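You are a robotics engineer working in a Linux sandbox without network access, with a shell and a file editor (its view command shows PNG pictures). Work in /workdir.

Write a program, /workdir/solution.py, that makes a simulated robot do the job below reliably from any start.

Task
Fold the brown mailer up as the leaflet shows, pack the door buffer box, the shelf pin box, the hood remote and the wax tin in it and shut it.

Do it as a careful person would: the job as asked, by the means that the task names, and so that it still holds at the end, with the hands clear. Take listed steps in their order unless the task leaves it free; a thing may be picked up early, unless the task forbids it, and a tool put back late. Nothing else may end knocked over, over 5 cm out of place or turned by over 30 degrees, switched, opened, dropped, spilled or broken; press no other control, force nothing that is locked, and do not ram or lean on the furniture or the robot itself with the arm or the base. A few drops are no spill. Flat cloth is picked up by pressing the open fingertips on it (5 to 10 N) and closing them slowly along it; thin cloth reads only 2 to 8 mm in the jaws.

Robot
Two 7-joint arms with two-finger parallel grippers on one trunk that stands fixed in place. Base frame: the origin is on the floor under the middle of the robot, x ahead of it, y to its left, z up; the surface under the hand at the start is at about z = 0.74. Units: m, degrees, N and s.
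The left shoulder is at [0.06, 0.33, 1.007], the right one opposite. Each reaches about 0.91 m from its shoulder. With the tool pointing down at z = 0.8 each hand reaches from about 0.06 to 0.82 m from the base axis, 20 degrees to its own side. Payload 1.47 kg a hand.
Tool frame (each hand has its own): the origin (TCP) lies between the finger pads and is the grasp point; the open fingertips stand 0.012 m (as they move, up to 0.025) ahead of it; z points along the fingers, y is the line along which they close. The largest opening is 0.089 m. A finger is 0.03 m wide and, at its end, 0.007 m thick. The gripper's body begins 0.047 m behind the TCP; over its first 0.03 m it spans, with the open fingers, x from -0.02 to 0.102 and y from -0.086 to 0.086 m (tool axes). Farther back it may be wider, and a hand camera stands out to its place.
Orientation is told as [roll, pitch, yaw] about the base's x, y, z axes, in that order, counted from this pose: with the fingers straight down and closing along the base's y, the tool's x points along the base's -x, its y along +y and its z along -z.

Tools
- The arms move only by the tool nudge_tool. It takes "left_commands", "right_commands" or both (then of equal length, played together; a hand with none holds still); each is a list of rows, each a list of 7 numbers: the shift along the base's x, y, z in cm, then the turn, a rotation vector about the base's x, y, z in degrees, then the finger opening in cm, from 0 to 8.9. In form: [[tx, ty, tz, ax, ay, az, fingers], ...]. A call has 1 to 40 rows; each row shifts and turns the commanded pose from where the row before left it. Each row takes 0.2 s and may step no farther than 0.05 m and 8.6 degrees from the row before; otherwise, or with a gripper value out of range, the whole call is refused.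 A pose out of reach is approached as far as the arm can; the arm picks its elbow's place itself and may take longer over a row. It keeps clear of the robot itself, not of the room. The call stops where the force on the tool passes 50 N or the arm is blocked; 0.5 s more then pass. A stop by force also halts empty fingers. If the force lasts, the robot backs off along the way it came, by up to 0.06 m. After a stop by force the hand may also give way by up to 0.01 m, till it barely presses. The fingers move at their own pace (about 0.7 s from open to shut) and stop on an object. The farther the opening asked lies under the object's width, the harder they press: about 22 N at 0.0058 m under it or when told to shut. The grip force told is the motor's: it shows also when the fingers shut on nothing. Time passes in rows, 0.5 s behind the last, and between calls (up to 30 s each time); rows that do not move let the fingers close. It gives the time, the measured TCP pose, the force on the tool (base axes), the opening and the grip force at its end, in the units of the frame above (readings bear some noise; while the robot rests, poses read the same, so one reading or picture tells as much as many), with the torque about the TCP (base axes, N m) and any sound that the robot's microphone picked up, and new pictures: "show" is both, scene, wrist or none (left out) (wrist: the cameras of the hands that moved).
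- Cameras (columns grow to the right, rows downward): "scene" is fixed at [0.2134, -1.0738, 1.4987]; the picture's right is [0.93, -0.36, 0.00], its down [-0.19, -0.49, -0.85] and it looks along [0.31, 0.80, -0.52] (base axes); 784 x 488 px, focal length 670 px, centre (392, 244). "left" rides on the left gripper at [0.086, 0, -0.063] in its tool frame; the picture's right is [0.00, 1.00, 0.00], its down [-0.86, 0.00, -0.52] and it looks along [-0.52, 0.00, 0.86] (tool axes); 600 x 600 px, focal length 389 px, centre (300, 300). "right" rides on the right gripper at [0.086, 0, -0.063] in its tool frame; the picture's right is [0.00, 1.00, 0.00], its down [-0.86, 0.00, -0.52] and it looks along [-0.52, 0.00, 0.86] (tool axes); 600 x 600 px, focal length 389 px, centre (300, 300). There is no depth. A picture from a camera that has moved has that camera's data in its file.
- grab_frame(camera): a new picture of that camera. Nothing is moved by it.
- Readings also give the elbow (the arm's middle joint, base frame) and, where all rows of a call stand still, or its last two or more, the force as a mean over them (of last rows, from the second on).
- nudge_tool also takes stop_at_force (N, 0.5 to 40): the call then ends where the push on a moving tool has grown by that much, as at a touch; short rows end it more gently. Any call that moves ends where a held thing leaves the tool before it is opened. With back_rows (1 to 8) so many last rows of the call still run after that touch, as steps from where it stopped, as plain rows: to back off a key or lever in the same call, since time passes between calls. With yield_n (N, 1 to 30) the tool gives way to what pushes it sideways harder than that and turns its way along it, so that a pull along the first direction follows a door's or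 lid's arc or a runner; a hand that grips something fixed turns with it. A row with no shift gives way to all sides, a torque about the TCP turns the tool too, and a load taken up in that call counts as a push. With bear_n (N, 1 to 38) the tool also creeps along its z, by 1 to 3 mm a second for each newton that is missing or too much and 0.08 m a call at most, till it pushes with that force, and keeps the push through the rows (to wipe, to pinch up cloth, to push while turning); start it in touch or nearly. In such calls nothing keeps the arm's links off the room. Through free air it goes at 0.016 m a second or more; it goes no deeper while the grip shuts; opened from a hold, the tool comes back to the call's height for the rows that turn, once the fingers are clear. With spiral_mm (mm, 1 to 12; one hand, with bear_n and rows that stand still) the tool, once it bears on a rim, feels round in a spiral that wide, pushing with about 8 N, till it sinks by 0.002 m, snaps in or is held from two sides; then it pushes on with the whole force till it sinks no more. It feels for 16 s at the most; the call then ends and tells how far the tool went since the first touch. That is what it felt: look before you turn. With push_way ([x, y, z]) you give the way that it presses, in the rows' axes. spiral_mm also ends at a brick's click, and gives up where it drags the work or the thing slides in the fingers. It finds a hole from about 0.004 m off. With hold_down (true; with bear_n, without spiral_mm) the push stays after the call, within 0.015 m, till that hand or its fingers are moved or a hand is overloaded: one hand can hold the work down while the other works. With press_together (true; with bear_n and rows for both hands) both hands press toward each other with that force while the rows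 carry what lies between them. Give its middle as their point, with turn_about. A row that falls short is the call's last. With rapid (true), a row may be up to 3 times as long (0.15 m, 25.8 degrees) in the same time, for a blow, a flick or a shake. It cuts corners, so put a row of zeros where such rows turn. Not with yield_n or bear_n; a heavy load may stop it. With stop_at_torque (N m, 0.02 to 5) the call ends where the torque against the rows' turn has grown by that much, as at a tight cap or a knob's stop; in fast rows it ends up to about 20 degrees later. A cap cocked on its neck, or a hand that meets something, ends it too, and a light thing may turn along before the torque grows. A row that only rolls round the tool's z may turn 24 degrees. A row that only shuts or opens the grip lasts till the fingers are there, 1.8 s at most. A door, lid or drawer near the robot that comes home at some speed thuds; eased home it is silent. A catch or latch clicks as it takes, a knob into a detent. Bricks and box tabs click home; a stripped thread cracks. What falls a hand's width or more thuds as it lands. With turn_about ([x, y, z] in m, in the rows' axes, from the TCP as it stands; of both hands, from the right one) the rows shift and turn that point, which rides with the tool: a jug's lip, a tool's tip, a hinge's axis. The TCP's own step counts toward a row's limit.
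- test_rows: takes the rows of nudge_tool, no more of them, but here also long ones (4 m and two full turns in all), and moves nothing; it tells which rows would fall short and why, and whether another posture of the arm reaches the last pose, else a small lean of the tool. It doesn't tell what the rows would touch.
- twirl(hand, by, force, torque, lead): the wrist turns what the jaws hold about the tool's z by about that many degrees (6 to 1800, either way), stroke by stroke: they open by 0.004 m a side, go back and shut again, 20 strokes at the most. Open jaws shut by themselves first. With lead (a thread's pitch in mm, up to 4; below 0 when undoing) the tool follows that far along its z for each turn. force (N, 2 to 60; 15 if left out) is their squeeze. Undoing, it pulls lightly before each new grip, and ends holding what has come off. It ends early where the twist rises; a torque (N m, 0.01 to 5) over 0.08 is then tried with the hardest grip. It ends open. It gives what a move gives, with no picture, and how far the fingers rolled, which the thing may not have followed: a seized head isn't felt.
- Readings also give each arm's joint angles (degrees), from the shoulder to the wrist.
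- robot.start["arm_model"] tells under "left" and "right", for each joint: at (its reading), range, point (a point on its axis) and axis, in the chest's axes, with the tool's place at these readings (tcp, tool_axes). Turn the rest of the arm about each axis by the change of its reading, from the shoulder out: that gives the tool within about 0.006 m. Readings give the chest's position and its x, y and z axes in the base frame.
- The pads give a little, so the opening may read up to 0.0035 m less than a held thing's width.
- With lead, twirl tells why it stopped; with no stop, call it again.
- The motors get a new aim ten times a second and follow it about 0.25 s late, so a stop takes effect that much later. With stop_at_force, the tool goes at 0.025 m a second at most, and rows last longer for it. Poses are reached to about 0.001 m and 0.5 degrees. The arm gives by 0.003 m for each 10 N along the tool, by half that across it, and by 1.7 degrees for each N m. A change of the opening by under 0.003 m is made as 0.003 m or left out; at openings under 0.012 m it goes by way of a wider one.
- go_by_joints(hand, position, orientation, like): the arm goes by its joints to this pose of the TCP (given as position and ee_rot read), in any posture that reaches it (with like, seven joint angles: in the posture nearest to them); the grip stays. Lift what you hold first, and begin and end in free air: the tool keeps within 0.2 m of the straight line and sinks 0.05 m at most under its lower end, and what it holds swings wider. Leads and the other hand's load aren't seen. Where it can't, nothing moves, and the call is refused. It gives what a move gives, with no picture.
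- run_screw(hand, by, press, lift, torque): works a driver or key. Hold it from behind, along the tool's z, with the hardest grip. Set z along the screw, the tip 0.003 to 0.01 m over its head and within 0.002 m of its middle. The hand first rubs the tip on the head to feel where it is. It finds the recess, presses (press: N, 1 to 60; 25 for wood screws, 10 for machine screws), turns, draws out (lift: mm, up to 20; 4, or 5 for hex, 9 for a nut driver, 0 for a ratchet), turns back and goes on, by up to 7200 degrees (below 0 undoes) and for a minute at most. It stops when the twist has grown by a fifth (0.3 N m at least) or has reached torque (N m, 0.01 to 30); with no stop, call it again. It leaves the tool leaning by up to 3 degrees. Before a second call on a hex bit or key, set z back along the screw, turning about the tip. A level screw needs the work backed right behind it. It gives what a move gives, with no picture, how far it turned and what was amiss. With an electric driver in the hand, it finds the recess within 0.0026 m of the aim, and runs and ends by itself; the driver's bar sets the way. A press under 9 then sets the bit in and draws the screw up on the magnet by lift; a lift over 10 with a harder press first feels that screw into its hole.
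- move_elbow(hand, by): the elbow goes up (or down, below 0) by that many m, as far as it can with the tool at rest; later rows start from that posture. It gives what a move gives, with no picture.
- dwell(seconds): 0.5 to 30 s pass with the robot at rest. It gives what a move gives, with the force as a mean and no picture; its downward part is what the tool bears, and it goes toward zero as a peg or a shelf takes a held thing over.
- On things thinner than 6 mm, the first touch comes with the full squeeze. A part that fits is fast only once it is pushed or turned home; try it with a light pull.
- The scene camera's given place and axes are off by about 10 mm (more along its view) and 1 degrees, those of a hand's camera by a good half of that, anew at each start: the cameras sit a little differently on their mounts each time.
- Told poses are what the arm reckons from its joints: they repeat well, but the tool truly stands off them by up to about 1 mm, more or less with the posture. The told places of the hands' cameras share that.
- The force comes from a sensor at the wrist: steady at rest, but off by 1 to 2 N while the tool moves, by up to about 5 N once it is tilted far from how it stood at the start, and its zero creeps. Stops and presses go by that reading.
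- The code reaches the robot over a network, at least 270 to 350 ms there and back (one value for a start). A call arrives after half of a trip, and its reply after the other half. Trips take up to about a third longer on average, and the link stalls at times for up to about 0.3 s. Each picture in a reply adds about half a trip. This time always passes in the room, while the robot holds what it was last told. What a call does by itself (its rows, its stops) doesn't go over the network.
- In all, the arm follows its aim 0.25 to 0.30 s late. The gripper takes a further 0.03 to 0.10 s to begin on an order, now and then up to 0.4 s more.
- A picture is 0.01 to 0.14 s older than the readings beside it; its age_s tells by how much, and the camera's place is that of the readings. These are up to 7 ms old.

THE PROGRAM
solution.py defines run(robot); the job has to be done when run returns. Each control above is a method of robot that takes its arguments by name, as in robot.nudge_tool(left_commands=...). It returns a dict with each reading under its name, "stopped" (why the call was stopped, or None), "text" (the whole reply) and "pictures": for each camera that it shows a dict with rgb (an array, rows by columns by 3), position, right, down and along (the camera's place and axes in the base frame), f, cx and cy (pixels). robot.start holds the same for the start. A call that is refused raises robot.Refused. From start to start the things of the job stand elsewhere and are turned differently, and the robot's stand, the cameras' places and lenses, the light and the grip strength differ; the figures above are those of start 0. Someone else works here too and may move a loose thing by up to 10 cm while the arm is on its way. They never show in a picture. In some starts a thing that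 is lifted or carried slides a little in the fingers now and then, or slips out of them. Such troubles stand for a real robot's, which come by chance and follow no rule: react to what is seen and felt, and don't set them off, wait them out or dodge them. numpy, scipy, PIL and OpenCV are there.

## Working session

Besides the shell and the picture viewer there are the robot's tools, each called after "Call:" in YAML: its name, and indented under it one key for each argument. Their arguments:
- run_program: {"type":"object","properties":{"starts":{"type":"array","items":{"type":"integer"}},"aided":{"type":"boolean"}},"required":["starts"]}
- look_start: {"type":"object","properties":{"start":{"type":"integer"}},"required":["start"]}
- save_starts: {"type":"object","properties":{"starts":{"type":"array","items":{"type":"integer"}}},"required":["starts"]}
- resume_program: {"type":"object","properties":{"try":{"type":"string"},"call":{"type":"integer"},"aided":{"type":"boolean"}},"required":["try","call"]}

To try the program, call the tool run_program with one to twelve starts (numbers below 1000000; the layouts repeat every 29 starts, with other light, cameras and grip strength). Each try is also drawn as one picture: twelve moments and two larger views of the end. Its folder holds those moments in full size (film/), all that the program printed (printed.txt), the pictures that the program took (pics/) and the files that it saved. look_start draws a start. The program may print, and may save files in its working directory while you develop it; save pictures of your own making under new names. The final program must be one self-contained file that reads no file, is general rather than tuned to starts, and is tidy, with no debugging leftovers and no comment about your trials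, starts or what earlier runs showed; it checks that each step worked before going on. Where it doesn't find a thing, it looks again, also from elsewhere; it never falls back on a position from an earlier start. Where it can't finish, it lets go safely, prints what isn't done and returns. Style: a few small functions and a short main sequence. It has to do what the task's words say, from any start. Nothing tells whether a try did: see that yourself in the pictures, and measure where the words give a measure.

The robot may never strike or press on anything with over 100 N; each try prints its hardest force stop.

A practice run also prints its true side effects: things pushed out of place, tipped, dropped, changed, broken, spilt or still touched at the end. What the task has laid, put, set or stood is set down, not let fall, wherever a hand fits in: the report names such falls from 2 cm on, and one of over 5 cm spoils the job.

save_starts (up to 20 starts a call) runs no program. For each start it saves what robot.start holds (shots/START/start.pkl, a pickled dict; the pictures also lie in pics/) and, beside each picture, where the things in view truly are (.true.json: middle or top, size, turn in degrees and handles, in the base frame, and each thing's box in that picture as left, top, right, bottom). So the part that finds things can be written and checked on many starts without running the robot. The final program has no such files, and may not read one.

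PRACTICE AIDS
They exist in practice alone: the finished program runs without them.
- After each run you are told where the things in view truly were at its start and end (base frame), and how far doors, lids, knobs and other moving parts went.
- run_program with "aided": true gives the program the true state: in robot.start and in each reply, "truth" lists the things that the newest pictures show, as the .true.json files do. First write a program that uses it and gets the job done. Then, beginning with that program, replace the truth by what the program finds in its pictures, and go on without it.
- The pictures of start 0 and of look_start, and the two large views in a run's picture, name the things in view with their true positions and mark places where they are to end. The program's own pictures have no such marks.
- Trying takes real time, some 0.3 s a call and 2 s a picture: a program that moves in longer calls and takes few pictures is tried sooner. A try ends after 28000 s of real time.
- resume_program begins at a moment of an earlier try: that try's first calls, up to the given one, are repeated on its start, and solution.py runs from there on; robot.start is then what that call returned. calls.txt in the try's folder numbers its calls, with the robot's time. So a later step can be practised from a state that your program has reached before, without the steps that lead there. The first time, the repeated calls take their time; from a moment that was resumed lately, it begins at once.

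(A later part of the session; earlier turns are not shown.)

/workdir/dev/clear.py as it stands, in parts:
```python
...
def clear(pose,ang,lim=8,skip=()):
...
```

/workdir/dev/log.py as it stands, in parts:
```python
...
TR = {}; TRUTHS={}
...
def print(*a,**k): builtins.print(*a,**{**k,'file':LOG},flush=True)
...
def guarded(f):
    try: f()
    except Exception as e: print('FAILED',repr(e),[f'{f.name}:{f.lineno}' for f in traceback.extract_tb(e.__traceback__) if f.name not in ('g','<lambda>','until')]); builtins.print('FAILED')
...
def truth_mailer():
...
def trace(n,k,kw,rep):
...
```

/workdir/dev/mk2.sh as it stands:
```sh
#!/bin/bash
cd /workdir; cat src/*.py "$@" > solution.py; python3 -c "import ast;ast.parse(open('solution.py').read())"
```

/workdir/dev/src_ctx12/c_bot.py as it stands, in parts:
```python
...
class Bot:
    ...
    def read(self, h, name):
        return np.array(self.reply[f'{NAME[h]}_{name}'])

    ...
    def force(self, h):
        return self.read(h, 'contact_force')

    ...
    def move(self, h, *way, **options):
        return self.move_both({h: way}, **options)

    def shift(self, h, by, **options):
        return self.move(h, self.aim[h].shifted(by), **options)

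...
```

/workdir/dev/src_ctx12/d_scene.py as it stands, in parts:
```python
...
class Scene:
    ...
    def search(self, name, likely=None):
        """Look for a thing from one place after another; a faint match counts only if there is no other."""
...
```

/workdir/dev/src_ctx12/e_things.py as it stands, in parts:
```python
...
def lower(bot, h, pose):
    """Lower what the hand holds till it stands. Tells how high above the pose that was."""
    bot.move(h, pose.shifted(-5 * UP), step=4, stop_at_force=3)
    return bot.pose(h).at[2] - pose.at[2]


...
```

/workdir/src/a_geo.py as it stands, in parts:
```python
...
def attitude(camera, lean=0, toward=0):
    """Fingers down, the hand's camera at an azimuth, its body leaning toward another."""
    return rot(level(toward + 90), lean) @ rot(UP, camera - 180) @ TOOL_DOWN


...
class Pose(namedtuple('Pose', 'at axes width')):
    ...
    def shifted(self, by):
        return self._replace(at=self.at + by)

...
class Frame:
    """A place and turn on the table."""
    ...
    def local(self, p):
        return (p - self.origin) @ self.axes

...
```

View /tmp/m.png

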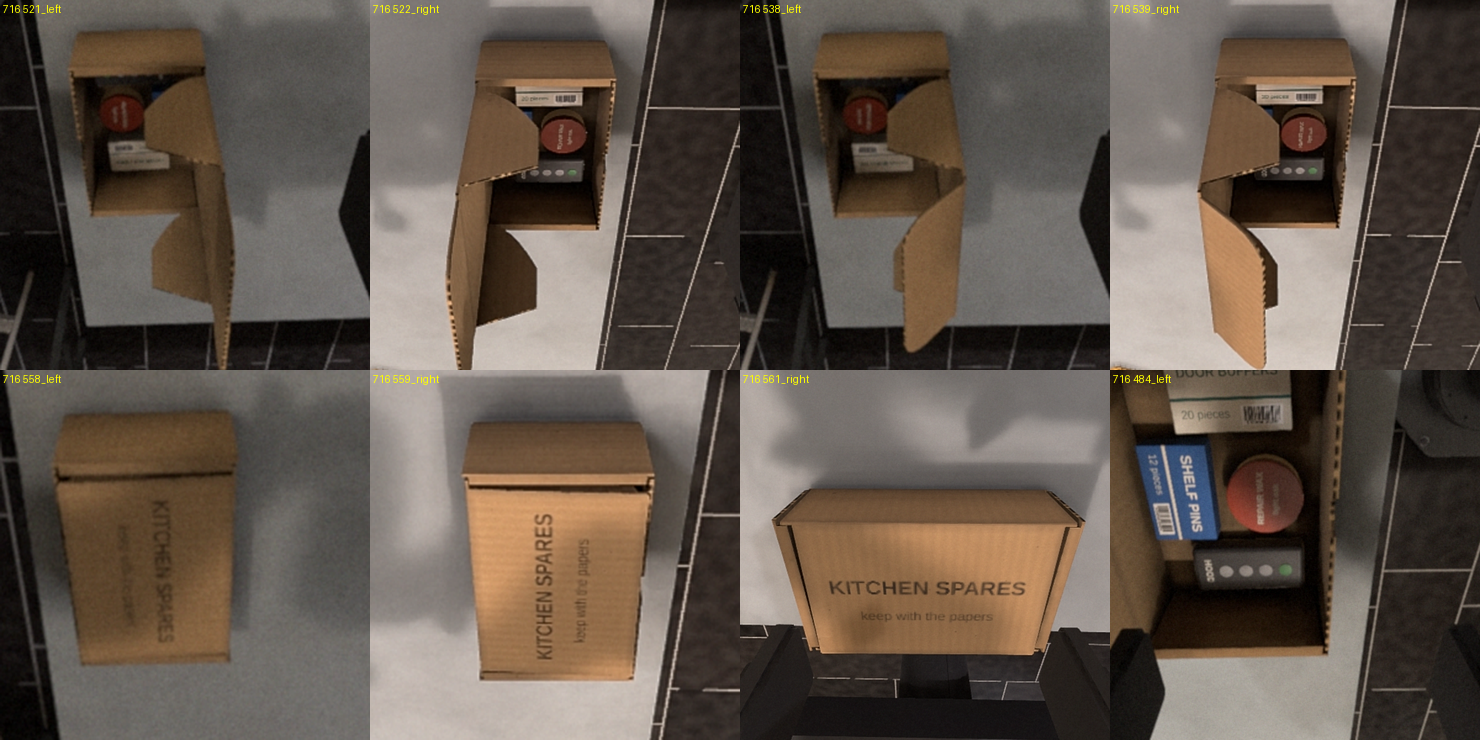

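```bash
cd /workdir; cat > solution.py <<'E'
def run(robot):
    print(robot.start['text'][:1100])
    def show(r):
        tr=r['truth']; tr=tr['things'] if isinstance(tr,dict) else tr
        print([(t['name'].replace('brown mailer ',''),t.get('now',t.get('centre'))) for t in tr])
    show(robot.grab_frame(camera='scene')); show(robot.grab_frame(camera='left'))
    for i in range(5):
        r=robot.nudge_tool(left_commands=[[0,0,-0.2,0,0,0,6.8]]*1); print(r['left_position'],r['left_contact_force'],r['stopped'])
    show(robot.grab_frame(camera='left'))
E
```

```text
(no output)
```

Call:
resume_program:
  try: "099_start716"
  call: 496
  aided: true

```text
start 716: the program ran to its end; ended at 1260 s after 8 calls; force stops 0; side effects: wb box lid is still touched; wb box right side is still touched; wb box right roll is still touched; picture: runs/106_start716/film.png
truly, at the start (base frame, m): brown mailer middle [0.572, 0.03, 0.741], turned -57.0 degrees; door buffer box middle [0.594, -0.308, 0.748], turned 4.0 degrees; brown mailer inside top [0.575, 0.032, 0.743], turned -57.0 degrees; shelf pin box middle [0.724, 0.306, 0.749], turned -48.0 degrees; hood remote middle [0.764, -0.203, 0.748], turned -152.0 degrees; wax tin middle [0.575, 0.267, 0.749], turned 145.0 degrees; brown mailer left inner wall middle [0.464, 0.198, 0.741], turned to 0.0 degrees (shut 90.0, open 0.0); brown mailer left wall top middle [0.483, 0.169, 0.741], turned to 0.0 degrees (shut 90.0, open 0.0); brown mailer right front ear middle [0.562, -0.12, 0.741], turned to -0.0 degrees (shut 90.0, open 0.0); brown mailer left outer wall middle [0.502, 0.139, 0.741], turned to -0.0 degrees (shut 90.0, open 0.0); brown mailer left back ear middle [0.581, 0.18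, 0.741], turned to 0.0 degrees (shut 90.0, open 0.0); brown mailer left front ear middle [0.431, 0.084, 0.741], turned to -0.0 degrees (shut 90.0, open 0.0); brown mailer right inner wall middle [0.679, -0.138, 0.741], turned to 0.0 degrees (shut 90.0, open 0.0); brown mailer right wall top middle [0.66, -0.109, 0.741], turned to 0.0 degrees (shut 90.0, open 0.0); brown mailer right outer wall middle [0.642, -0.08, 0.741], turned to -0.0 degrees (shut 90.0, open 0.0); brown mailer front wall middle [0.496, -0.019, 0.741], turned to 0.0 degrees (shut 90.0, open 0.0)
truly, at the end (base frame, m): brown mailer middle [0.492, 0.031, 0.741], turned -89.0 degrees; brown mailer right wall top middle [0.494, -0.064, 0.804], turned to 93.5 degrees (shut 90.0, open 0.0); brown mailer right lid wing middle [0.494, -0.056, 0.779], turned to 89.4 degrees (shut 90.0, open 0.0); brown mailer tuck flap middle [0.436, 0.03, 0.772], turned to 88.5 degrees (shut 90.0, open 0.0); brown mailer front wall middle [0.433, 0.03, 0.773], turned to 89.2 degrees (shut 90.0, open 0.0); brown mailer lid middle [0.492, 0.031, 0.802], turned to 91.1 degrees (shut 90.0, open 0.0); brown mailer right outer wall middle [0.494, -0.067, 0.773], turned to 89.6 degrees (shut 90.0, open 0.0); brown mailer right inner wall middle [0.494, -0.06, 0.773], turned to 85.9 degrees (shut 90.0, open 0.0); brown mailer left front ear middle [0.457, 0.126, 0.772], turned to 89.5 degrees (shut 90.0, open 0.0); brown mailer left wall top middle [0.49, 0.126, 0.804], turned to 92.3 degrees (shut 90.0, open 0.0); brown mailer left lid wing middle [0.491, 0.119, 0.779], turned to 89.0 degrees (shut 90.0, open 0.0); brown mailer left inner wall middle [0.49, 0.123, 0.773], turned to 87.0 degrees (shut 90.0, open 0.0); brown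 mailer left outer wall middle [0.49, 0.13, 0.773], turned to 89.6 degrees (shut 90.0, open 0.0); brown mailer back wall middle [0.55, 0.033, 0.773], turned to 91.2 degrees (shut 90.0, open 0.0)
truly, parts that move: brown mailer left inner wall turns from 90 (shut) to 0 (open) degrees: 0 at the start, 0 to 108.3 on the way, 87 at the end; brown mailer left wall top turns from 90 (shut) to 0 (open) degrees: 0 at the start, -0.7 to 98.2 on the way, 92.3 at the end; brown mailer right front ear turns from 90 (shut) to 0 (open) degrees: -0 at the start, -2.7 to 137.2 on the way, 89.5 at the end; brown mailer left outer wall turns from 90 (shut) to 0 (open) degrees: -0 at the start, -0 to 90.4 on the way, 89.6 at the end; brown mailer left back ear turns from 90 (shut) to 0 (open) degrees: 0 at the start, -2.4 to 135.2 on the way, 89.5 at the end; brown mailer left front ear turns from 90 (shut) to 0 (open) degrees: -0 at the start, -2.7 to 134.3 on the way, 89.5 at the end; brown mailer right inner wall turns from 90 (shut) to 0 (open) degrees: 0 at the start, 0 to 108.8 on the way, 85.9 at the end; brown mailer right wall top turns from 90 (shut) to 0 (open) degrees: 0 at the start, -0.8 to 98.9 on the way, 93.5 at the end
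t: 1252.6
left_position: [0.4528, 0.0763, 0.8242]
left_ee_rot: [0.8, -0.1, -88.6]
left_contact_force: [5.2, 3.0, 10.7]
left_wrist_torque: [-0.02, -0.34, 0.04]
left_width: 0.0704
left_finger_force: 5.2
left_joint angles: [32.4, 11.6, 0.5, 128.6, -0.7, 39.0, 124.9]
left_elbow: [0.153, 0.2699, 1.283]
right_position: [0.4664, -0.0767, 0.8273]
right_ee_rot: [-1.3, -11.0, 91.0]
right_contact_force: [-2.2, 1.0, 28.9]
right_still pressing with: 28
right_wrist_torque: [0.23, 0.02, -0.03]
right_width: 0.0384
right_finger_force: 7.0
right_joint angles: [16.0, 10.8, 13.5, 131.5, 12.5, 32.2, 107.9]
right_elbow: [0.158, -0.2889, 1.285]
left joints allow a turn about the tool's z of: [310.0, -50.0]
chest position: [-0.0004, 0.0003, 1.0071]
chest axes: [[1.0, 0.0, 0.0005], [0.0, 1.0, -0.0001], [-0.0005, 0.0001, 1.0]]
[('brown mailer', [0.492, 0.031, 0.741]), ('door buffer box', [0.488, -0.024, 0.751]), ('inside', None), ('shelf pin box', [0.524, 0.036, 0.752]), ('hood remote', [0.484, 0.092, 0.751]), ('wax tin', [0.471, 0.038, 0.752]), ('right wall top', 93.5), ('right lid wing', 96.8), ('right front ear', 89.5), ('right outer wall', 89.5), ('lid', 86.1), ('right inner wall', 85.9), ('tuck flap', 93.4), ('left wall top', 92.3), ('left lid wing', 88.9), ('front wall', 89.3)]
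[('brown mailer', [0.492, 0.031, 0.741]), ('door buffer box', [0.488, -0.024, 0.751]), ('hood remote', [0.484, 0.092, 0.751]), ('right wall top', 93.5), ('right lid wing', 96.8), ('right front ear', 89.5), ('right outer wall', 89.5), ('lid', 86.3), ('right inner wall', 85.9), ('tuck flap', 93.2), ('left wall top', 92.3), ('left lid wing', 88.9), ('front wall', 89.3), ('left front ear', 89.5), ('left inner wall', 87.0), ('left outer wall', 89.6)]
[0.4536, 0.076, 0.823] [5.7, 2.5, 11.0] None
[0.4515, 0.0761, 0.8185] [3.7, 2.2, 8.5] None
[0.4532, 0.0761, 0.8173] [5.1, 3.0, 9.9] None
[0.4539, 0.0761, 0.8165] [6.2, 2.4, 11.0] None
[0.4513, 0.0754, 0.8112] [3.8, 0.2, 5.8] None
[('brown mailer', [0.492, 0.031, 0.741]), ('door buffer box', [0.488, -0.024, 0.751]), ('hood remote', [0.484, 0.092, 0.751]), ('right wall top', 93.5), ('right front ear', 89.5), ('right lid wing', 89.4), ('tuck flap', 88.5), ('lid', 91.1), ('front wall', 89.2), ('right outer wall', 89.6), ('right inner wall', 85.9), ('left front ear', 89.5), ('left wall top', 92.3), ('left lid wing', 89.0), ('left inner wall', 87.0), ('left outer wall', 89.6)]
```

```bash
cd /workdir; ls runs/106_start716/pics; python3 - <<'E'
from PIL import Image
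import glob
fs=sorted(glob.glob('runs/106_start716/pics/*.png'))
ims=[]
for f in fs[-3:]:
    im=Image.open(f).convert('RGB')
    if 'scene' in f: im=im.crop((300,170,480,350)).resize((600,600),Image.LANCZOS)
    ims.append(im.point(lambda x:min(255,int(x*1.5))))
M=Image.new('RGB',(1800,600))
for i,im in enumerate(ims): M.paste(im,(600*i,0))
M.save('/tmp/m.png')
E
```

```text
555_scene.json
555_scene.png
556_left.json
556_left.png
562_left.json
562_left.png
```

View /tmp/m.png

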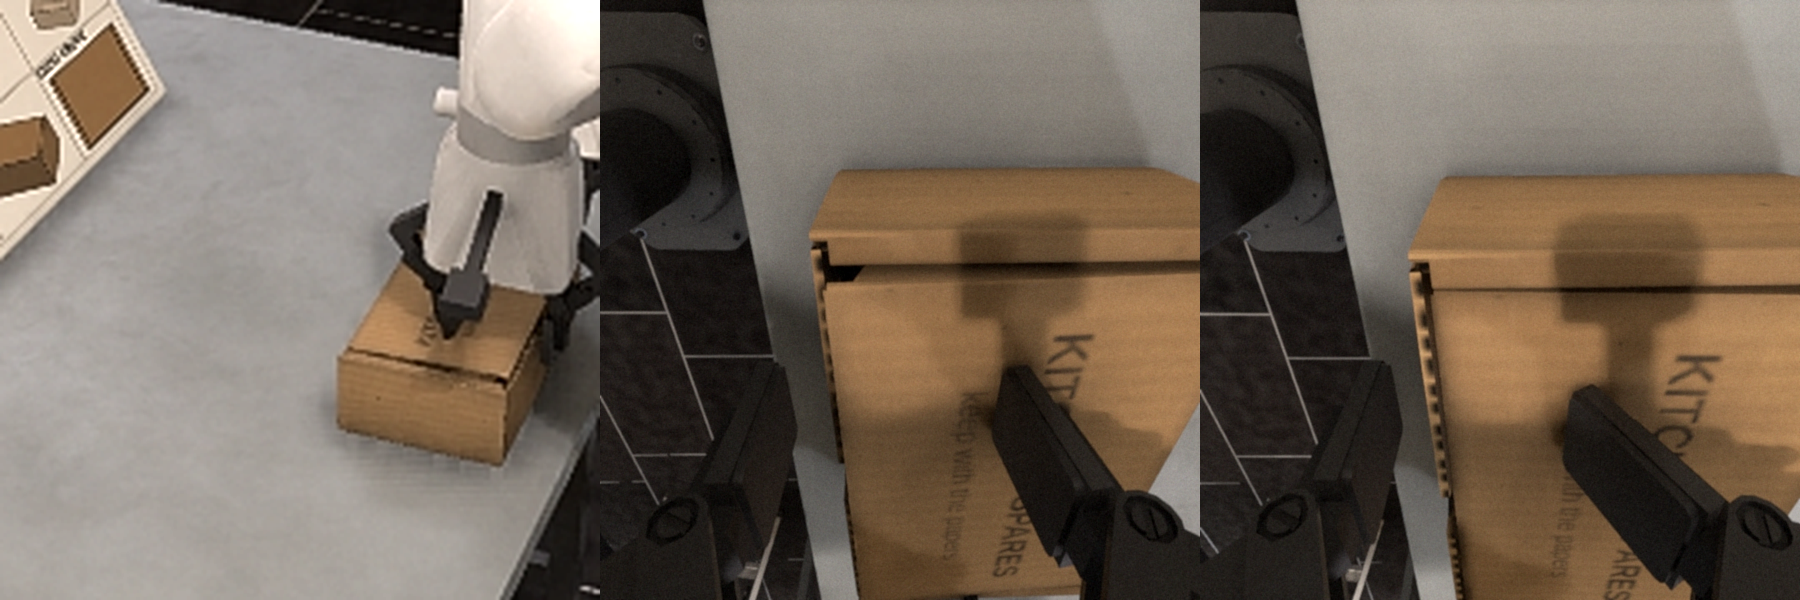

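```bash
cd /workdir
for d in runs/08[1-9]_* runs/09[0-8]_*; do [ -f $d/log.txt ] || continue; a=$(grep -c "held thing left" $d/log.txt); b=$(grep -c "put_right" $d/log.txt); c=$(grep -c "carry_in" $d/log.txt); [ $c -gt 0 ] && echo -n "${d#runs/}:$a/$b/$c "; done; echo; grep -h -B1 -A3 "put_right" runs/08[1-9]_*/log.txt runs/09*/log.txt | grep -v "^#" | cut -c1-150 | head -70
```

```text
081_start599:1/0/5 081_start601:0/0/4 081_start602:0/0/4 081_start603:0/0/2 081_start604:0/0/4 081_start605:0/0/4 081_start606:1/0/5 081_start607:0/0/4 081_start608:1/0/5 081_start609:0/2/4 081_start610:0/0/4 083_start603:0/0/4 084_start611:0/0/4 084_start612:0/0/4 084_start613:0/0/5 084_start614:0/0/4 084_start616:1/0/5 084_start619:0/0/4 084_start620:0/0/4 084_start624:0/0/4 084_start626:0/0/4 084_start627:0/0/4 090_start642:0/0/4 090_start644:0/0/4 090_start647:0/0/4 090_start648:2/0/6 090_start650:3/0/6 090_start651:0/0/4 090_start652:0/0/4 090_start654:0/0/4 090_start655:0/0/4 090_start656:1/0/5 090_start661:0/0/4 090_start663:1/0/4 094_start667:0/0/4 094_start668:0/0/4 094_start669:4/0/7 094_start670:1/0/5 094_start672:0/0/4 094_start674:0/0/4 094_start675:0/0/4 094_start678:1/0/5 094_start679:1/0/5 094_start682:0/0/5 094_start686:0/0/4 094_start687:0/0/4 096_start701:1/0/5 096_start705:0/0/4 096_start710:0/0/4 098_start669:0/1/4 098_start686:0/0/4 098_start688:0/0/4 098_start689:1/0/4 098_start690:2/0/5 098_start691:0/0/4 098_start692:0/0/4 098_start693:0/0/4 098_start701:0/0/4 098_start705:0/0/5 098_start706:0/0/4 098_start710:0/0/5 
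  in box wax tin 3 [-22.    1.9] (array([-21.4,   3.7,  12. ]), -124.0, 0)
== 338 put_right door buffer box t=849
  not seen wax tin [0.468, -0.058, 0.752]
  in box door buffer box 3 [ -6.8 -61. ] (array([ -5.5, -58.5,  11. ]), -179.0, 0)
== 352 put_right door buffer box t=895
  in box door buffer box 3 [ -5.9 -60. ] (array([ -5.3, -58.8,  11. ]), -179.0, 0)
== 367 fold_wing -1 t=941
--
  in box wax tin 3 [-21.1   5.5] (array([-20.2,   4.8,  12. ]), -150.0, 0)
== 376 put_right hood remote t=918
  in box hood remote 3 [-5.4 59.9] (array([-4.2, 59.2, 11. ]), 88.0, 0)
== 390 fold_wing -1 t=965
```

```bash
cd /workdir; grep -H "held thing left" runs/08[1-9]_*/log.txt runs/09[0-8]*/log.txt | sed 's/.log.txt: *>/ /; s/ stopped.*//' | while read d n; do l=$(grep "^$n t" $d/trace.txt | cut -c1-150 | sed 's/q\[.*//'); echo "${d#runs/} $l"; done | grep -v "let_up\|bear" | cut -c1-150
```

```text
081_start599 301 t804 travel<set_in stopped in r |R [183.1 -276.4 32.8] F[-0. 0.2 -0.1] w29 
081_start606 307 t733 travel<set_in stopped in r |R [99.5 -280.4 34.7] F[1.4 1.2 0.4] w37 
081_start608 385 t924 travel<set_in stopped in r |L [-14.5 279.4 36.4] F[-0.9 0. -0.9] w40 
084_start616 305 t774 travel<set_in stopped in r |R [126.7 -280.1 34.9] F[0.2 0.5 0.5] w37 
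084_start617 380 t854 draw_ears<stand_walls_up stopped in r |L [1.3 89.5 46.2] F[-1.2 -1.1 0.4] w21 
090_start648 299 t750 travel<set_in stopped in r |R [26.6 -280.5 34.1] F[-0.1 -0.5 0.1] w29 
090_start648 316 t793 travel<set_in stopped in r |R [23.8 -281.2 35.2] F[-0.2 -0.5 0.2] w29 
090_start650 371 t880 travel<set_in stopped in r |R [70. -278.7 33.] F[-0.1 -0.7 0.4] w37 
090_start650 411 t980 travel<set_in stopped in r |L [25.4 279.7 35.9] F[-0.5 0.5 -0.7] w55 
090_start650 506 t1272 fold_wing stopped in r |l [-32.3 107.6 25.5] F[2.5 1.5 8.4] w63 |R [40.6 -214.4 144.6] F[0.2 -0.4 0.7] w0 
090_start656 348 t841 travel<set_in stopped in r |R [101.4 -279.6 33.8] F[0.5 -0.1 0.1] w37 
090_start663 510 t1352 shut_lid stopped in r |L [-30.7 43.7 79.3] F[0. 0. 2.5] w47 
094_start669 178 t439 come_down<pry stopped in r |l [-3.5 34.4 7.7] F[-3.4 -4.3 22.9] w31 |R [-0.8 -206.4 28.4] F[-0. 0.3 0.7] w60 
094_start669 443 t1072 travel<set_in stopped in r |L [108.5 279.1 35.4] F[0.2 0.5 -0.6] w54 
094_start669 484 t1173 set_in<carry_in stopped in r |L [-22.8 115.3 83.3] F[-0. 1. -0.3] w40 
094_start669 522 t1252 travel<set_in stopped in r |L [-14.8 279.8 37.6] F[-0. 0.8 -0.5] w41 
094_start670 293 t711 travel<set_in stopped in r |R [136.1 -280.6 33.9] F[-0. 0.4 -0.1] w29 
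094_start678 294 t710 set_in<carry_in stopped in r |R [-11.9 -117.2 81.2] F[0. -0.5 0.5] w29 
094_start679 304 t750 travel<set_in stopped in r |R [63.5 -278.4 34.4] F[0.6 -0. 0.2] w36 
096_start701 360 t881 travel<set_in stopped in r |L [56.1 278.8 37.] F[-0. -0.4 0.7] w41 
098_start689 466 t1143 shut_lid stopped in r |L [-31.2 43.3 80.2] F[1.2 -0.4 2.1] w47 
098_start690 37 t84 put_aside<clear_away stopped in r |R [96.9 -312.3 16.4] F[0.3 0.1 0.9] w71 
098_start690 364 t904 travel<set_in stopped in r |L [118.8 280.2 36.8] F[0.2 0.1 -1.4] w40 
```

```bash
cd /workdir; grep -A22 "^500 t" runs/090_start650/trace.txt | sed 's/ to[LR]=[0-9]*//g; s/ [fb]e[LR]=[0-9]*//g; s/ [oi][LR]=[0-9]*//g' | cut -c1-220; echo; python3 - <<'E'
import glob,re,numpy as np
rows=[]
for d in sorted(glob.glob('runs/09[0468]_*')):
    L=open(d+'/trace.txt').read().split('\n')
    for i,l in enumerate(L):
        if 'bear<hold_rim' in l:
            def g(l,c):
                m=re.search(r'\|[%s] \[([^\]]*)\] F\[([^\]]*)\] w(\d+)'%c,l); t=re.search(r' T\[([^\]]*)\]',l)
                if not m or not t: return None
                p=np.array(m[1].split(),float); T=np.array(t[1].split(),float)
                return p[0]-T[0],abs(p[1]-T[1]),p[2],int(m[3])
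            h=re.search(r'\|([LR])',l)[1]
            a,b,c=g(L[i-2],h),g(l,h),g(L[i+2],h.lower())
            if a and b and c: rows.append((h,*a,*b,*c,d[5:]))
for h in 'LR':
    A=np.array([r[1:13] for r in rows if r[0]==h],float); print(h,len(A)); np.set_printoptions(precision=1,suppress=True,linewidth=200)
    for f in (np.min,np.median,np.max): print(f(A,0))
for r in rows:
    if r[11]<60.5 or r[10]>108 or r[10]<102.5: print(r[0],np.array(r[1:13]),r[-1])
E
```

```text
500 t1259 travel<park |L [-14.9 255.1 105.4] F[0.1 0.5 -0.3] w0 q[4 -2 3 136 0 45 85] |R [-15.4 -254.9 104.] F[0.3 -0.4 0.6] w0 q[63 -25 -44 152 -23 49 -130] T[-1.9 -1.7] -0.0 wiR=5 wiL=-16 f=91 b=89
501 t1262 hold_rim<fold_wing |L [-28. 105.9 81.6] F[0.1 1. 0.] w36 q[13 0 11 139 15 40 90] T[-1.9 -1.7] -0.3 wiL=-16 f=91 l=4 wiR=5 b=90
502 t1263 touch<hold_rim |L [-28.4 106.4 72.6] F[0.1 0.8 0.] w36 q[13 2 11 140 16 38 90] T[-1.9 -1.7] -0.3 wiL=-16 f=91 l=4 b=90 wiR=5
503 t1266 touch<hold_rim stopped in r |L [-27.9 106.2 60.3] F[-0.1 1.3 0.8] w36 q[13 3 11 140 16 36 89] T[-1.9 -1.7] -0.3 wiL=-16 f=91 l=4 b=90 wiR=5
504 t1267 hold_rim<fold_wing |L [-27.5 104.9 60.1] F[0.3 2.8 3.5] w36 q[13 3 11 140 16 36 89] T[-1.9 -1.7] -0.3 wiL=-16 f=91 l=4 b=90 wiR=5
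505 t1270 bear<hold_rim |L [-25.5 106.5 45.6] F[6.1 1.8 20.4] w44 q[13 5 11 142 18 30 87] T[-1.9 -1.7] -0.3 wiL=-16 f=91 b=90 l=4 wiR=5
506 t1272 fold_wing stopped in r |l [-32.3 107.6 25.5] F[2.5 1.5 8.4] w63 |R [40.6 -214.4 144.6] F[0.2 -0.4 0.7] w0 q[73 -32 -63 148 -11 38 -148] T[-16.2 -1.6] 1.7 wiL=-16 f=91 wiR=5 b=90 l=4
507 t1275 bear<bear_again |L [-37.8 112.6 17.6] F[-2.9 4.4 24.5] w87 q[12 9 12 146 21 21 84] T[-16.2 -1.6] 1.7 wiR=5 f=88 wiL=-16 b=90 l=4
508 t1284 fold_wing |l [-36.4 114.9 16.3] F[-3.4 8.8 27.8] w89 |R [36.9 -52.8 121.3] F[-2. -1.6 0.3] w0 q[100 3 -61 136 -12 25 -119] T[-11.7 -3.7] 3.7 wiR=172 l=-4 f=90 b=89
509 t1287 fold_wing |l [-36.5 113.4 16.3] F[-5.4 5.8 28.9] w89 |R [23.3 -112.4 118.1] F[0.2 -0.5 0.7] w0 q[98 -18 -73 145 6 26 -150] T[-11.7 -3.7] 3.8 wiR=90 f=90 b=90
510 t1288 fold_wing |l [-36.5 113.2 16.2] F[-5.6 6.5 29.2] w89 |R [3.3 -171.7 138.1] F[0.2 -0.3 0.5] w0 q[73 -30 -56 153 -7 32 -144] T[-11.7 -3.7] 3.8 wiR=90 wiL=-16 f=90 b=90
511 t1290 let_up<fold_wing |L [-33.6 109.1 21.3] F[0.3 3.2 7.2] w81 q[13 10 11 143 18 26 86] T[-10.3 -5.5] 3.7 wiR=90 wiL=-16 f=91 b=90
512 t1292 let_up<fold_wing stopped in r |L [-37.6 110.8 44.3] F[-0.2 2.7 2.2] w37 q[13 3 11 145 18 29 87] T[-15.4 -5.5] 6.7 wiL=-16 wiR=90 f=90 b=90
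513 t1293 let_up<fold_wing |L [-34.4 110. 53.9] F[1.3 0.8 1.2] w36 q[13 1 11 146 19 29 86] T[-16.2 -6.7] 6.7 wiL=-16 wiR=90 f=91 l=2 b=90
514 t1302 travel<park |L [-38.9 245.5 326.8] F[0.1 0.3 -0.4] w89 q[2 -17 5 116 2 81 96] |R [64.4 -252.3 325.6] F[-0. -0.4 0.2] w89 q[31 -16 -14 114 -4 81 108] T[-16.2 -6.7] 7.7 wiL=-16 wiR=90 l=2 b=90 f=91
517 t1313 travel<park |L [-15.2 254.7 105.7] F[0.1 1. -0.6] w0 q[54 -16 -58 143 -19 48 -175] |R [-15.1 -255.4 105.7] F[-0.1 -0.3 0.9] w0 q[34 -9 -6 144 -1 45 125] T[-2.7 -83.3] 1.0 wiR=90 l=2 f=91 b=90
518 t1316 hold_rim<fold_wing |R [-27.3 -106.8 83.2] F[0. -0.4 0.7] w36 q[41 6 2 134 12 34 128] T[-2.7 -83.3] 1.0 wiR=90 f=91 l=2 b=90
519 t1317 touch<hold_rim |R [-28.1 -105.9 73.1] F[-0.1 -0.5 0.8] w36 q[41 7 2 134 13 32 128] T[-2.7 -83.3] 1.0 f=91 wiR=90 l=2 b=90
520 t1320 touch<hold_rim |R [-27.7 -105.5 59.] F[0. -0.3 0.8] w36 q[41 9 2 134 13 30 127] T[-2.7 -83.3] 1.0 f=91 wiR=90 l=2 b=90
521 t1321 hold_rim<fold_wing |R [-27.4 -104. 57.2] F[0.1 -0.4 0.8] w36 q[41 10 2 134 13 30 127] T[-2.7 -83.3] 1.0 f=91 wiR=90 l=2 b=90
522 t1325 bear<hold_rim |R [-23.8 -108.7 17.4] F[7.6 -1.7 19.8] w40 q[41 15 2 136 15 21 125] T[-7.6 -83.7] -1.0 f=89 b=90 wiR=90 l=3
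523 t1328 fold_wing |L [89.6 126.3 119.8] F[1.1 1.8 0.1] w0 q[108 -51 -95 121 -34 56 -156] |r [-33.1 -108.7 0.8] F[-6.2 -4.1 23.4] w43 T[-11.5 -85.1] -2.0 f=89 b=87 wiL=-16 wiR=89 l=-3
524 t1335 fold_wing |L [38.6 52.3 123.1] F[-0.5 0.9 -1.3] w0 q[94 -28 -75 145 -48 31 -130] |r [-33.7 -108.4 0.4] F[-7.2 -3.9 23.1] w43 T[-11.6 -84.1] -2.0 wiL=-17 f=89 b=87

L 40
[-29.8 103.   60.2  35.  -30.5 102.3  38.6  37.  -30.4 103.   23.7  37. ]
[-27.7 106.5  64.5  36.  -28.1 105.2  63.4  38.  -27.1 106.   63.2  38. ]
[-25.9 108.4  65.9  36.  -17.4 107.9  64.8  44.   -3.5 108.1  64.6  63. ]
R 118
[-32.   22.2  59.   35.  -33.2  25.   17.4  37.  -33.2  24.3   0.4  37. ]
[-27.6 105.7  64.5  36.  -28.3 104.8  63.4  38.  -28.1 105.   63.4  38. ]
[-25.  109.   66.   36.  -16.2 107.5  64.5  46.  -22.1 107.9  64.5  43. ]
L [-26.8 106.4  60.4  36.  -17.4 107.7  38.6  44.   -8.3 105.2  24.3  61. ] 090_start650
L [-26.  107.4  60.2  36.  -17.9 107.9  39.2  43.   -3.5 104.2  23.7  63. ] 090_start650
R [-25.   22.2  59.   36.  -16.2  25.   17.4  40.  -22.1  24.3   0.4  43. ] 090_start650
L [-27.9 107.7  64.4  35.  -28.5 107.1  63.4  39.  -27.4 108.1  63.2  38. ] 090_start654
L [-27.8 107.6  63.6  36.  -29.3 107.   62.3  40.  -26.6 108.1  62.   40. ] 098_start710
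```

```bash
cd /workdir; grep -A1 "^502 t" runs/090_start650/trace.txt | cut -c1-260; grep -n "^#\|==\|>" runs/090_start650/log.txt | tail -22 | cut -c1-250
```

```text
502 t1263 touch<hold_rim |L [-28.4 106.4 72.6] F[0.1 0.8 0.] w36 q[13 2 11 140 16 38 90] T[-1.9 -1.7] -0.3 feL=77 beL=63 wiL=-16 oL=4 toL=3 iL=23 f=91 l=4 b=90 wiR=5
503 t1266 touch<hold_rim stopped in r |L [-27.9 106.2 60.3] F[-0.1 1.3 0.8] w36 q[13 3 11 140 16 36 89] T[-1.9 -1.7] -0.3 feL=77 beL=63 oL=4 wiL=-16 toL=3 iL=23 f=91 l=4 b=90 wiR=5
45:== 402 carry_in shelf pin box t=952
46:  >411 stopped in row 18 (left hand): the held thing left the tool; the commanded pose is now the measured one
48:#423 F(494.5,14.7,0.4) 0.82 err[1.5 0.7 0.4] f=90/-99 b=91/89 feL=83/-99 beL=84/78 oL=102/-99 toL=90/2 iL=90/23 feR=85/-99 beR=85/90 oR=90/90 toR=96/94 iR=90/-99
50:== 423 carry_in shelf pin box t=1019
52:#445 F(496.2,14.9,0.4) 0.83 err[1.2 0.9 0.4] f=90/-99 b=90/89 feL=84/-99 beL=83/78 oL=103/-99 toL=90/2 iL=90/23 feR=85/-99 beR=85/90 oR=90/90 toR=97/94 iR=89/-99
55:== 445 carry_in wax tin t=1073
56:#465 F(496.2,15.2,0.5) 0.81 err[1.2 1.2 0.5] f=90/-99 b=90/89 feL=85/-99 beL=85/78 oL=102/-99 toL=90/2 iL=90/23 feR=85/-99 beR=85/90 oR=90/90 toR=97/94 iR=89/-99
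59:== 465 fold_wing -1 t=1129
60:  >473 stopped in row 35 (right hand): the force on the tool passed its limit at 57 N (the readings are from after the stop); the commanded pose is now the m
61:#482 F(473.3,22.0,-6.5) 0.62 err[2.3 1.  0.5] f=92/91 b=89/91 l=-0/6 feL=86/78 beL=86/63 wiL=0/-16 oL=97/-99 toL=90/3 iL=90/23 feR=85/-99 beR=83/90 wiR=15/5 oR=90/-99 toR=98/94 iR=89/-99
62:== 482 fold_wing -1 t=1197
63:#499 F(438.2,27.3,-11.7) 0.68 err[2.2 1.3 0.3] f=88/91 b=82/89 l=14/4 feL=88/77 beL=85/63 wiL=0/-16 oL=96/-99 toL=90/3 iL=90/23 feR=84/-99 beR=80/90 wiR=12/5 oR=90/-99 toR=98/94 iR=88/-99
64:== 499 fold_wing -1 t=1249
65:  >506 stopped in row 5 (left hand): the held thing left the tool; the commanded pose is now the measured one
66:#516 F(430.9,106.8,-5.0) 0.43 err[ 9.9 82.8 -1. ] f=90/91 b=92/90 l=1/2 feL=88/61 beL=85/60 wiL=0/-16 oL=91/-99 toL=90/3 iL=90/23 feR=84/-99 beR=80/90 wiR=86/90 oR=92/-99 toR=98/94 iR=89/-99
67:== 516 fold_wing 1 t=1302
68:#532 F(454.3,-66.4,-4.8) 0.67 err[0.3 0.6 0.2] f=87/89 b=86/87 l=2/1 feL=89/-99 beL=85/-99 wiL=82/-15 oL=85/-99 toL=89/-99 iL=90/-99 feR=86/90 beR=86/90 wiR=81/71 oR=91/90 toR=98/94 iR=88/86
69:== 532 crease_tuck t=1355
70:#549 F(457.8,-66.1,-3.0) 0.68 err[1.8 0.9 0. ] f=86/89 b=89/88 l=3/3 t=46/49 feL=90/61 beL=84/61 wiL=82/-15 oL=91/-99 toL=89/3 iL=90/23 feR=82/-99 beR=84/-99 wiR=78/80 oR=90/90 toR=99/94 iR=87/-99
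71:== 549 shut_lid t=1406
72:#568 F(457.4,-65.5,-3.0) 0.79 err[1.4 0.5 0. ] f=86/89 b=90/91 l=84/-99 t=90/-99 feL=91/61 beL=82/61 wiL=82/-15 oL=96/-99 toL=89/3 iL=90/23 feR=82/90 beR=85/90 wiR=78/89 oR=89/90 toR=99/94 iR=87/86
73:#571 F(456.9,-65.5,-3.1) 0.00 err[ 0.9  0.5 -0.1] f=86/89 b=90/91 l=87/91 t=90/89 feL=91/61 beL=82/61 wiL=90/-15 oL=96/-99 toL=89/3 iL=90/23 feR=82/90 beR=85/90 wiR=90/89 oR=89/90 toR=99/94 iR=87/86
```

```bash
cd /workdir; cat > dev/x.py <<'E'
def state(bot):
    tr=bot.reply.get('truth'); tr=tr['things'] if isinstance(tr,dict) else tr
    TR.clear(); TR.update({t['name'].replace('brown mailer ',''):t for t in tr})
    F,_=truth_mailer(); return F,np.array([TR[k]['centre'][:2] for k in ('brown mailer','wax tin','door buffer box') if k in TR])*1000
def run(robot):
    bot=Bot(robot); rng=np.random.default_rng(1)
    def f():
        bot.shift(LEFT,6*UP); robot.grab_frame(camera='left'); robot.grab_frame(camera='scene'); bot.shift(LEFT,1*UP); h=LEFT
        for i in range(240):
            F,a=state(bot); d=rng.uniform(-2,2,3)
            pose=Frame(F.x,F.y,F.yaw+d[2]/2).pose((-28+d[0], h*106+d[1], 67), attitude(h*90, 10, h*90), 36)
            bot.move(h,pose.shifted(1*UP)); bot.move(h, pose.shifted(-8 * UP), step=1.5, stop_at_force=2.5)
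            z=F.local(bot.tip(h))[2]; fz=bot.force(h)[2]
            bot.reply=robot.dwell(seconds=1)
            _,b=state(bot)
            if a.shape!=b.shape or abs(b-a).max()>1.5: print(i,d,z,fz,(b-a).ravel() if a.shape==b.shape else '?')
        builtins.print('DONE')
    guarded(f)
E
dev/mk2.sh dev/log.py dev/x.py
```

```text
(no output)
```

Call:
resume_program:
  try: "099_start717"
  call: 415
  aided: true

```text
start 717: the program ran to its end; ended at 2185 s after 724 calls; force stops 0; side effects: wb box left roll is still touched; picture: runs/107_start717/film.png
truly, at the start (base frame, m): brown mailer middle [0.571, -0.006, 0.741], turned -109.0 degrees; door buffer box middle [0.501, -0.342, 0.748], turned -89.0 degrees; brown mailer inside top [0.575, -0.007, 0.743], turned -109.0 degrees; shelf pin box middle [0.791, 0.192, 0.749], turned -134.0 degrees; hood remote middle [0.632, -0.295, 0.748], turned -77.0 degrees; wax tin middle [0.674, 0.306, 0.749], turned -53.0 degrees; brown mailer left front ear middle [0.527, 0.138, 0.741], turned to -0.0 degrees (shut 90.0, open 0.0); brown mailer front wall middle [0.486, 0.024, 0.741], turned to 0.0 degrees (shut 90.0, open 0.0); brown mailer left outer wall middle [0.614, 0.117, 0.741], turned to -0.0 degrees (shut 90.0, open 0.0); brown mailer left wall top middle [0.625, 0.15, 0.741], turned to 0.0 degrees (shut 90.0, open 0.0); brown mailer left inner wall middle [0.637, 0.182, 0.741], turned to 0.0 degrees (shut 90.0, open 0.0); brown mailer right front ear middle [0.447, -0.09, 0.741], turned to -0.0 degrees (shut 90.0, open 0.0); brown mailer right inner wall middle [0.505, -0.193, 0.741], turned to 0.0 degrees (shut 90.0, open 0.0); brown mailer right wall top middle [0.516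, -0.161, 0.741], turned to 0.0 degrees (shut 90.0, open 0.0); brown mailer right outer wall middle [0.528, -0.128, 0.741], turned to -0.0 degrees (shut 90.0, open 0.0); brown mailer left back ear middle [0.695, 0.079, 0.741], turned to 0.0 degrees (shut 90.0, open 0.0)
truly, at the end (base frame, m): brown mailer middle [0.497, -0.093, 0.741], turned -99.0 degrees; door buffer box middle [0.486, -0.139, 0.751], turned 172.0 degrees; brown mailer inside top [0.501, -0.093, 0.743], turned -99.0 degrees; shelf pin box middle [0.53, -0.09, 0.752], turned 80.0 degrees; wax tin middle [0.477, -0.086, 0.752], turned 42.0 degrees; brown mailer left wall top middle [0.513, 0.001, 0.804], turned to 90.5 degrees (shut 90.0, open 0.0); brown mailer left outer wall middle [0.513, 0.005, 0.773], turned to 89.6 degrees (shut 90.0, open 0.0); brown mailer right lid wing middle [0.535, -0.211, 0.863], turned to 1.1 degrees (shut 90.0, open 0.0); brown mailer left lid wing middle [0.572, 0.007, 0.863], turned to -0.1 degrees (shut 90.0, open 0.0); brown mailer right wall top middle [0.481, -0.186, 0.804], turned to 92.7 degrees (shut 90.0, open 0.0); brown mailer right outer wall middle [0.481, -0.19, 0.773], turned to 89.6 degrees (shut 90.0, open 0.0); brown mailer right inner wall middle [0.482, -0.183, 0.773], turned to 86.6 degrees (shut 90.0, open 0.0); brown mailer front wall middle [0.439, -0.083, 0.773], turned to 89.7 degrees (shut 90.0, open 0.0); brown mailer right front ear middle [0.449, -0.181, 0.772], turned to 89.5 degrees (shut 90.0, open 0.0); brown mailer lid middle [0.554, -0.102, 0.862], turned to 1.4 degrees (shut 90.0, open 0.0); brown mailer back wall middle [0.555, -0.102, 0.773], turned to 89.8 degrees (shut 90.0, open 0.0)
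truly, parts that move: brown mailer left front ear turns from 90 (shut) to 0 (open) degrees: -0 at the start, -0 to 89.5 on the way, 89.5 at the end; brown mailer front wall turns from 90 (shut) to 0 (open) degrees: 0 at the start, 0 to 89.7 on the way, 89.7 at the end; brown mailer left outer wall turns from 90 (shut) to 0 (open) degrees: -0 at the start, -0 to 89.6 on the way, 89.6 at the end; brown mailer left wall top turns from 90 (shut) to 0 (open) degrees: 0 at the start, 0 to 90.7 on the way, 90.5 at the end; brown mailer left inner wall turns from 90 (shut) to 0 (open) degrees: 0 at the start, 0 to 89.1 on the way, 88.8 at the end; brown mailer right front ear turns from 90 (shut) to 0 (open) degrees: -0 at the start, -0 to 89.5 on the way, 89.5 at the end; brown mailer right inner wall turns from 90 (shut) to 0 (open) degrees: 0 at the start, 0 to 86.6 on the way, 86.6 at the end; brown mailer right wall top turns from 90 (shut) to 0 (open) degrees: 0 at the start, 0 to 93 on the way, 92.7 at the end
DONE
```

```bash
cd /workdir; cat runs/107_start717/log.txt | cut -c1-200 | head -30
```

```text
82 [-0.8 -1.6  1. ] 64.56439441585529 0.7 [  0. -77.  -1. -70.   0. -58.]
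```

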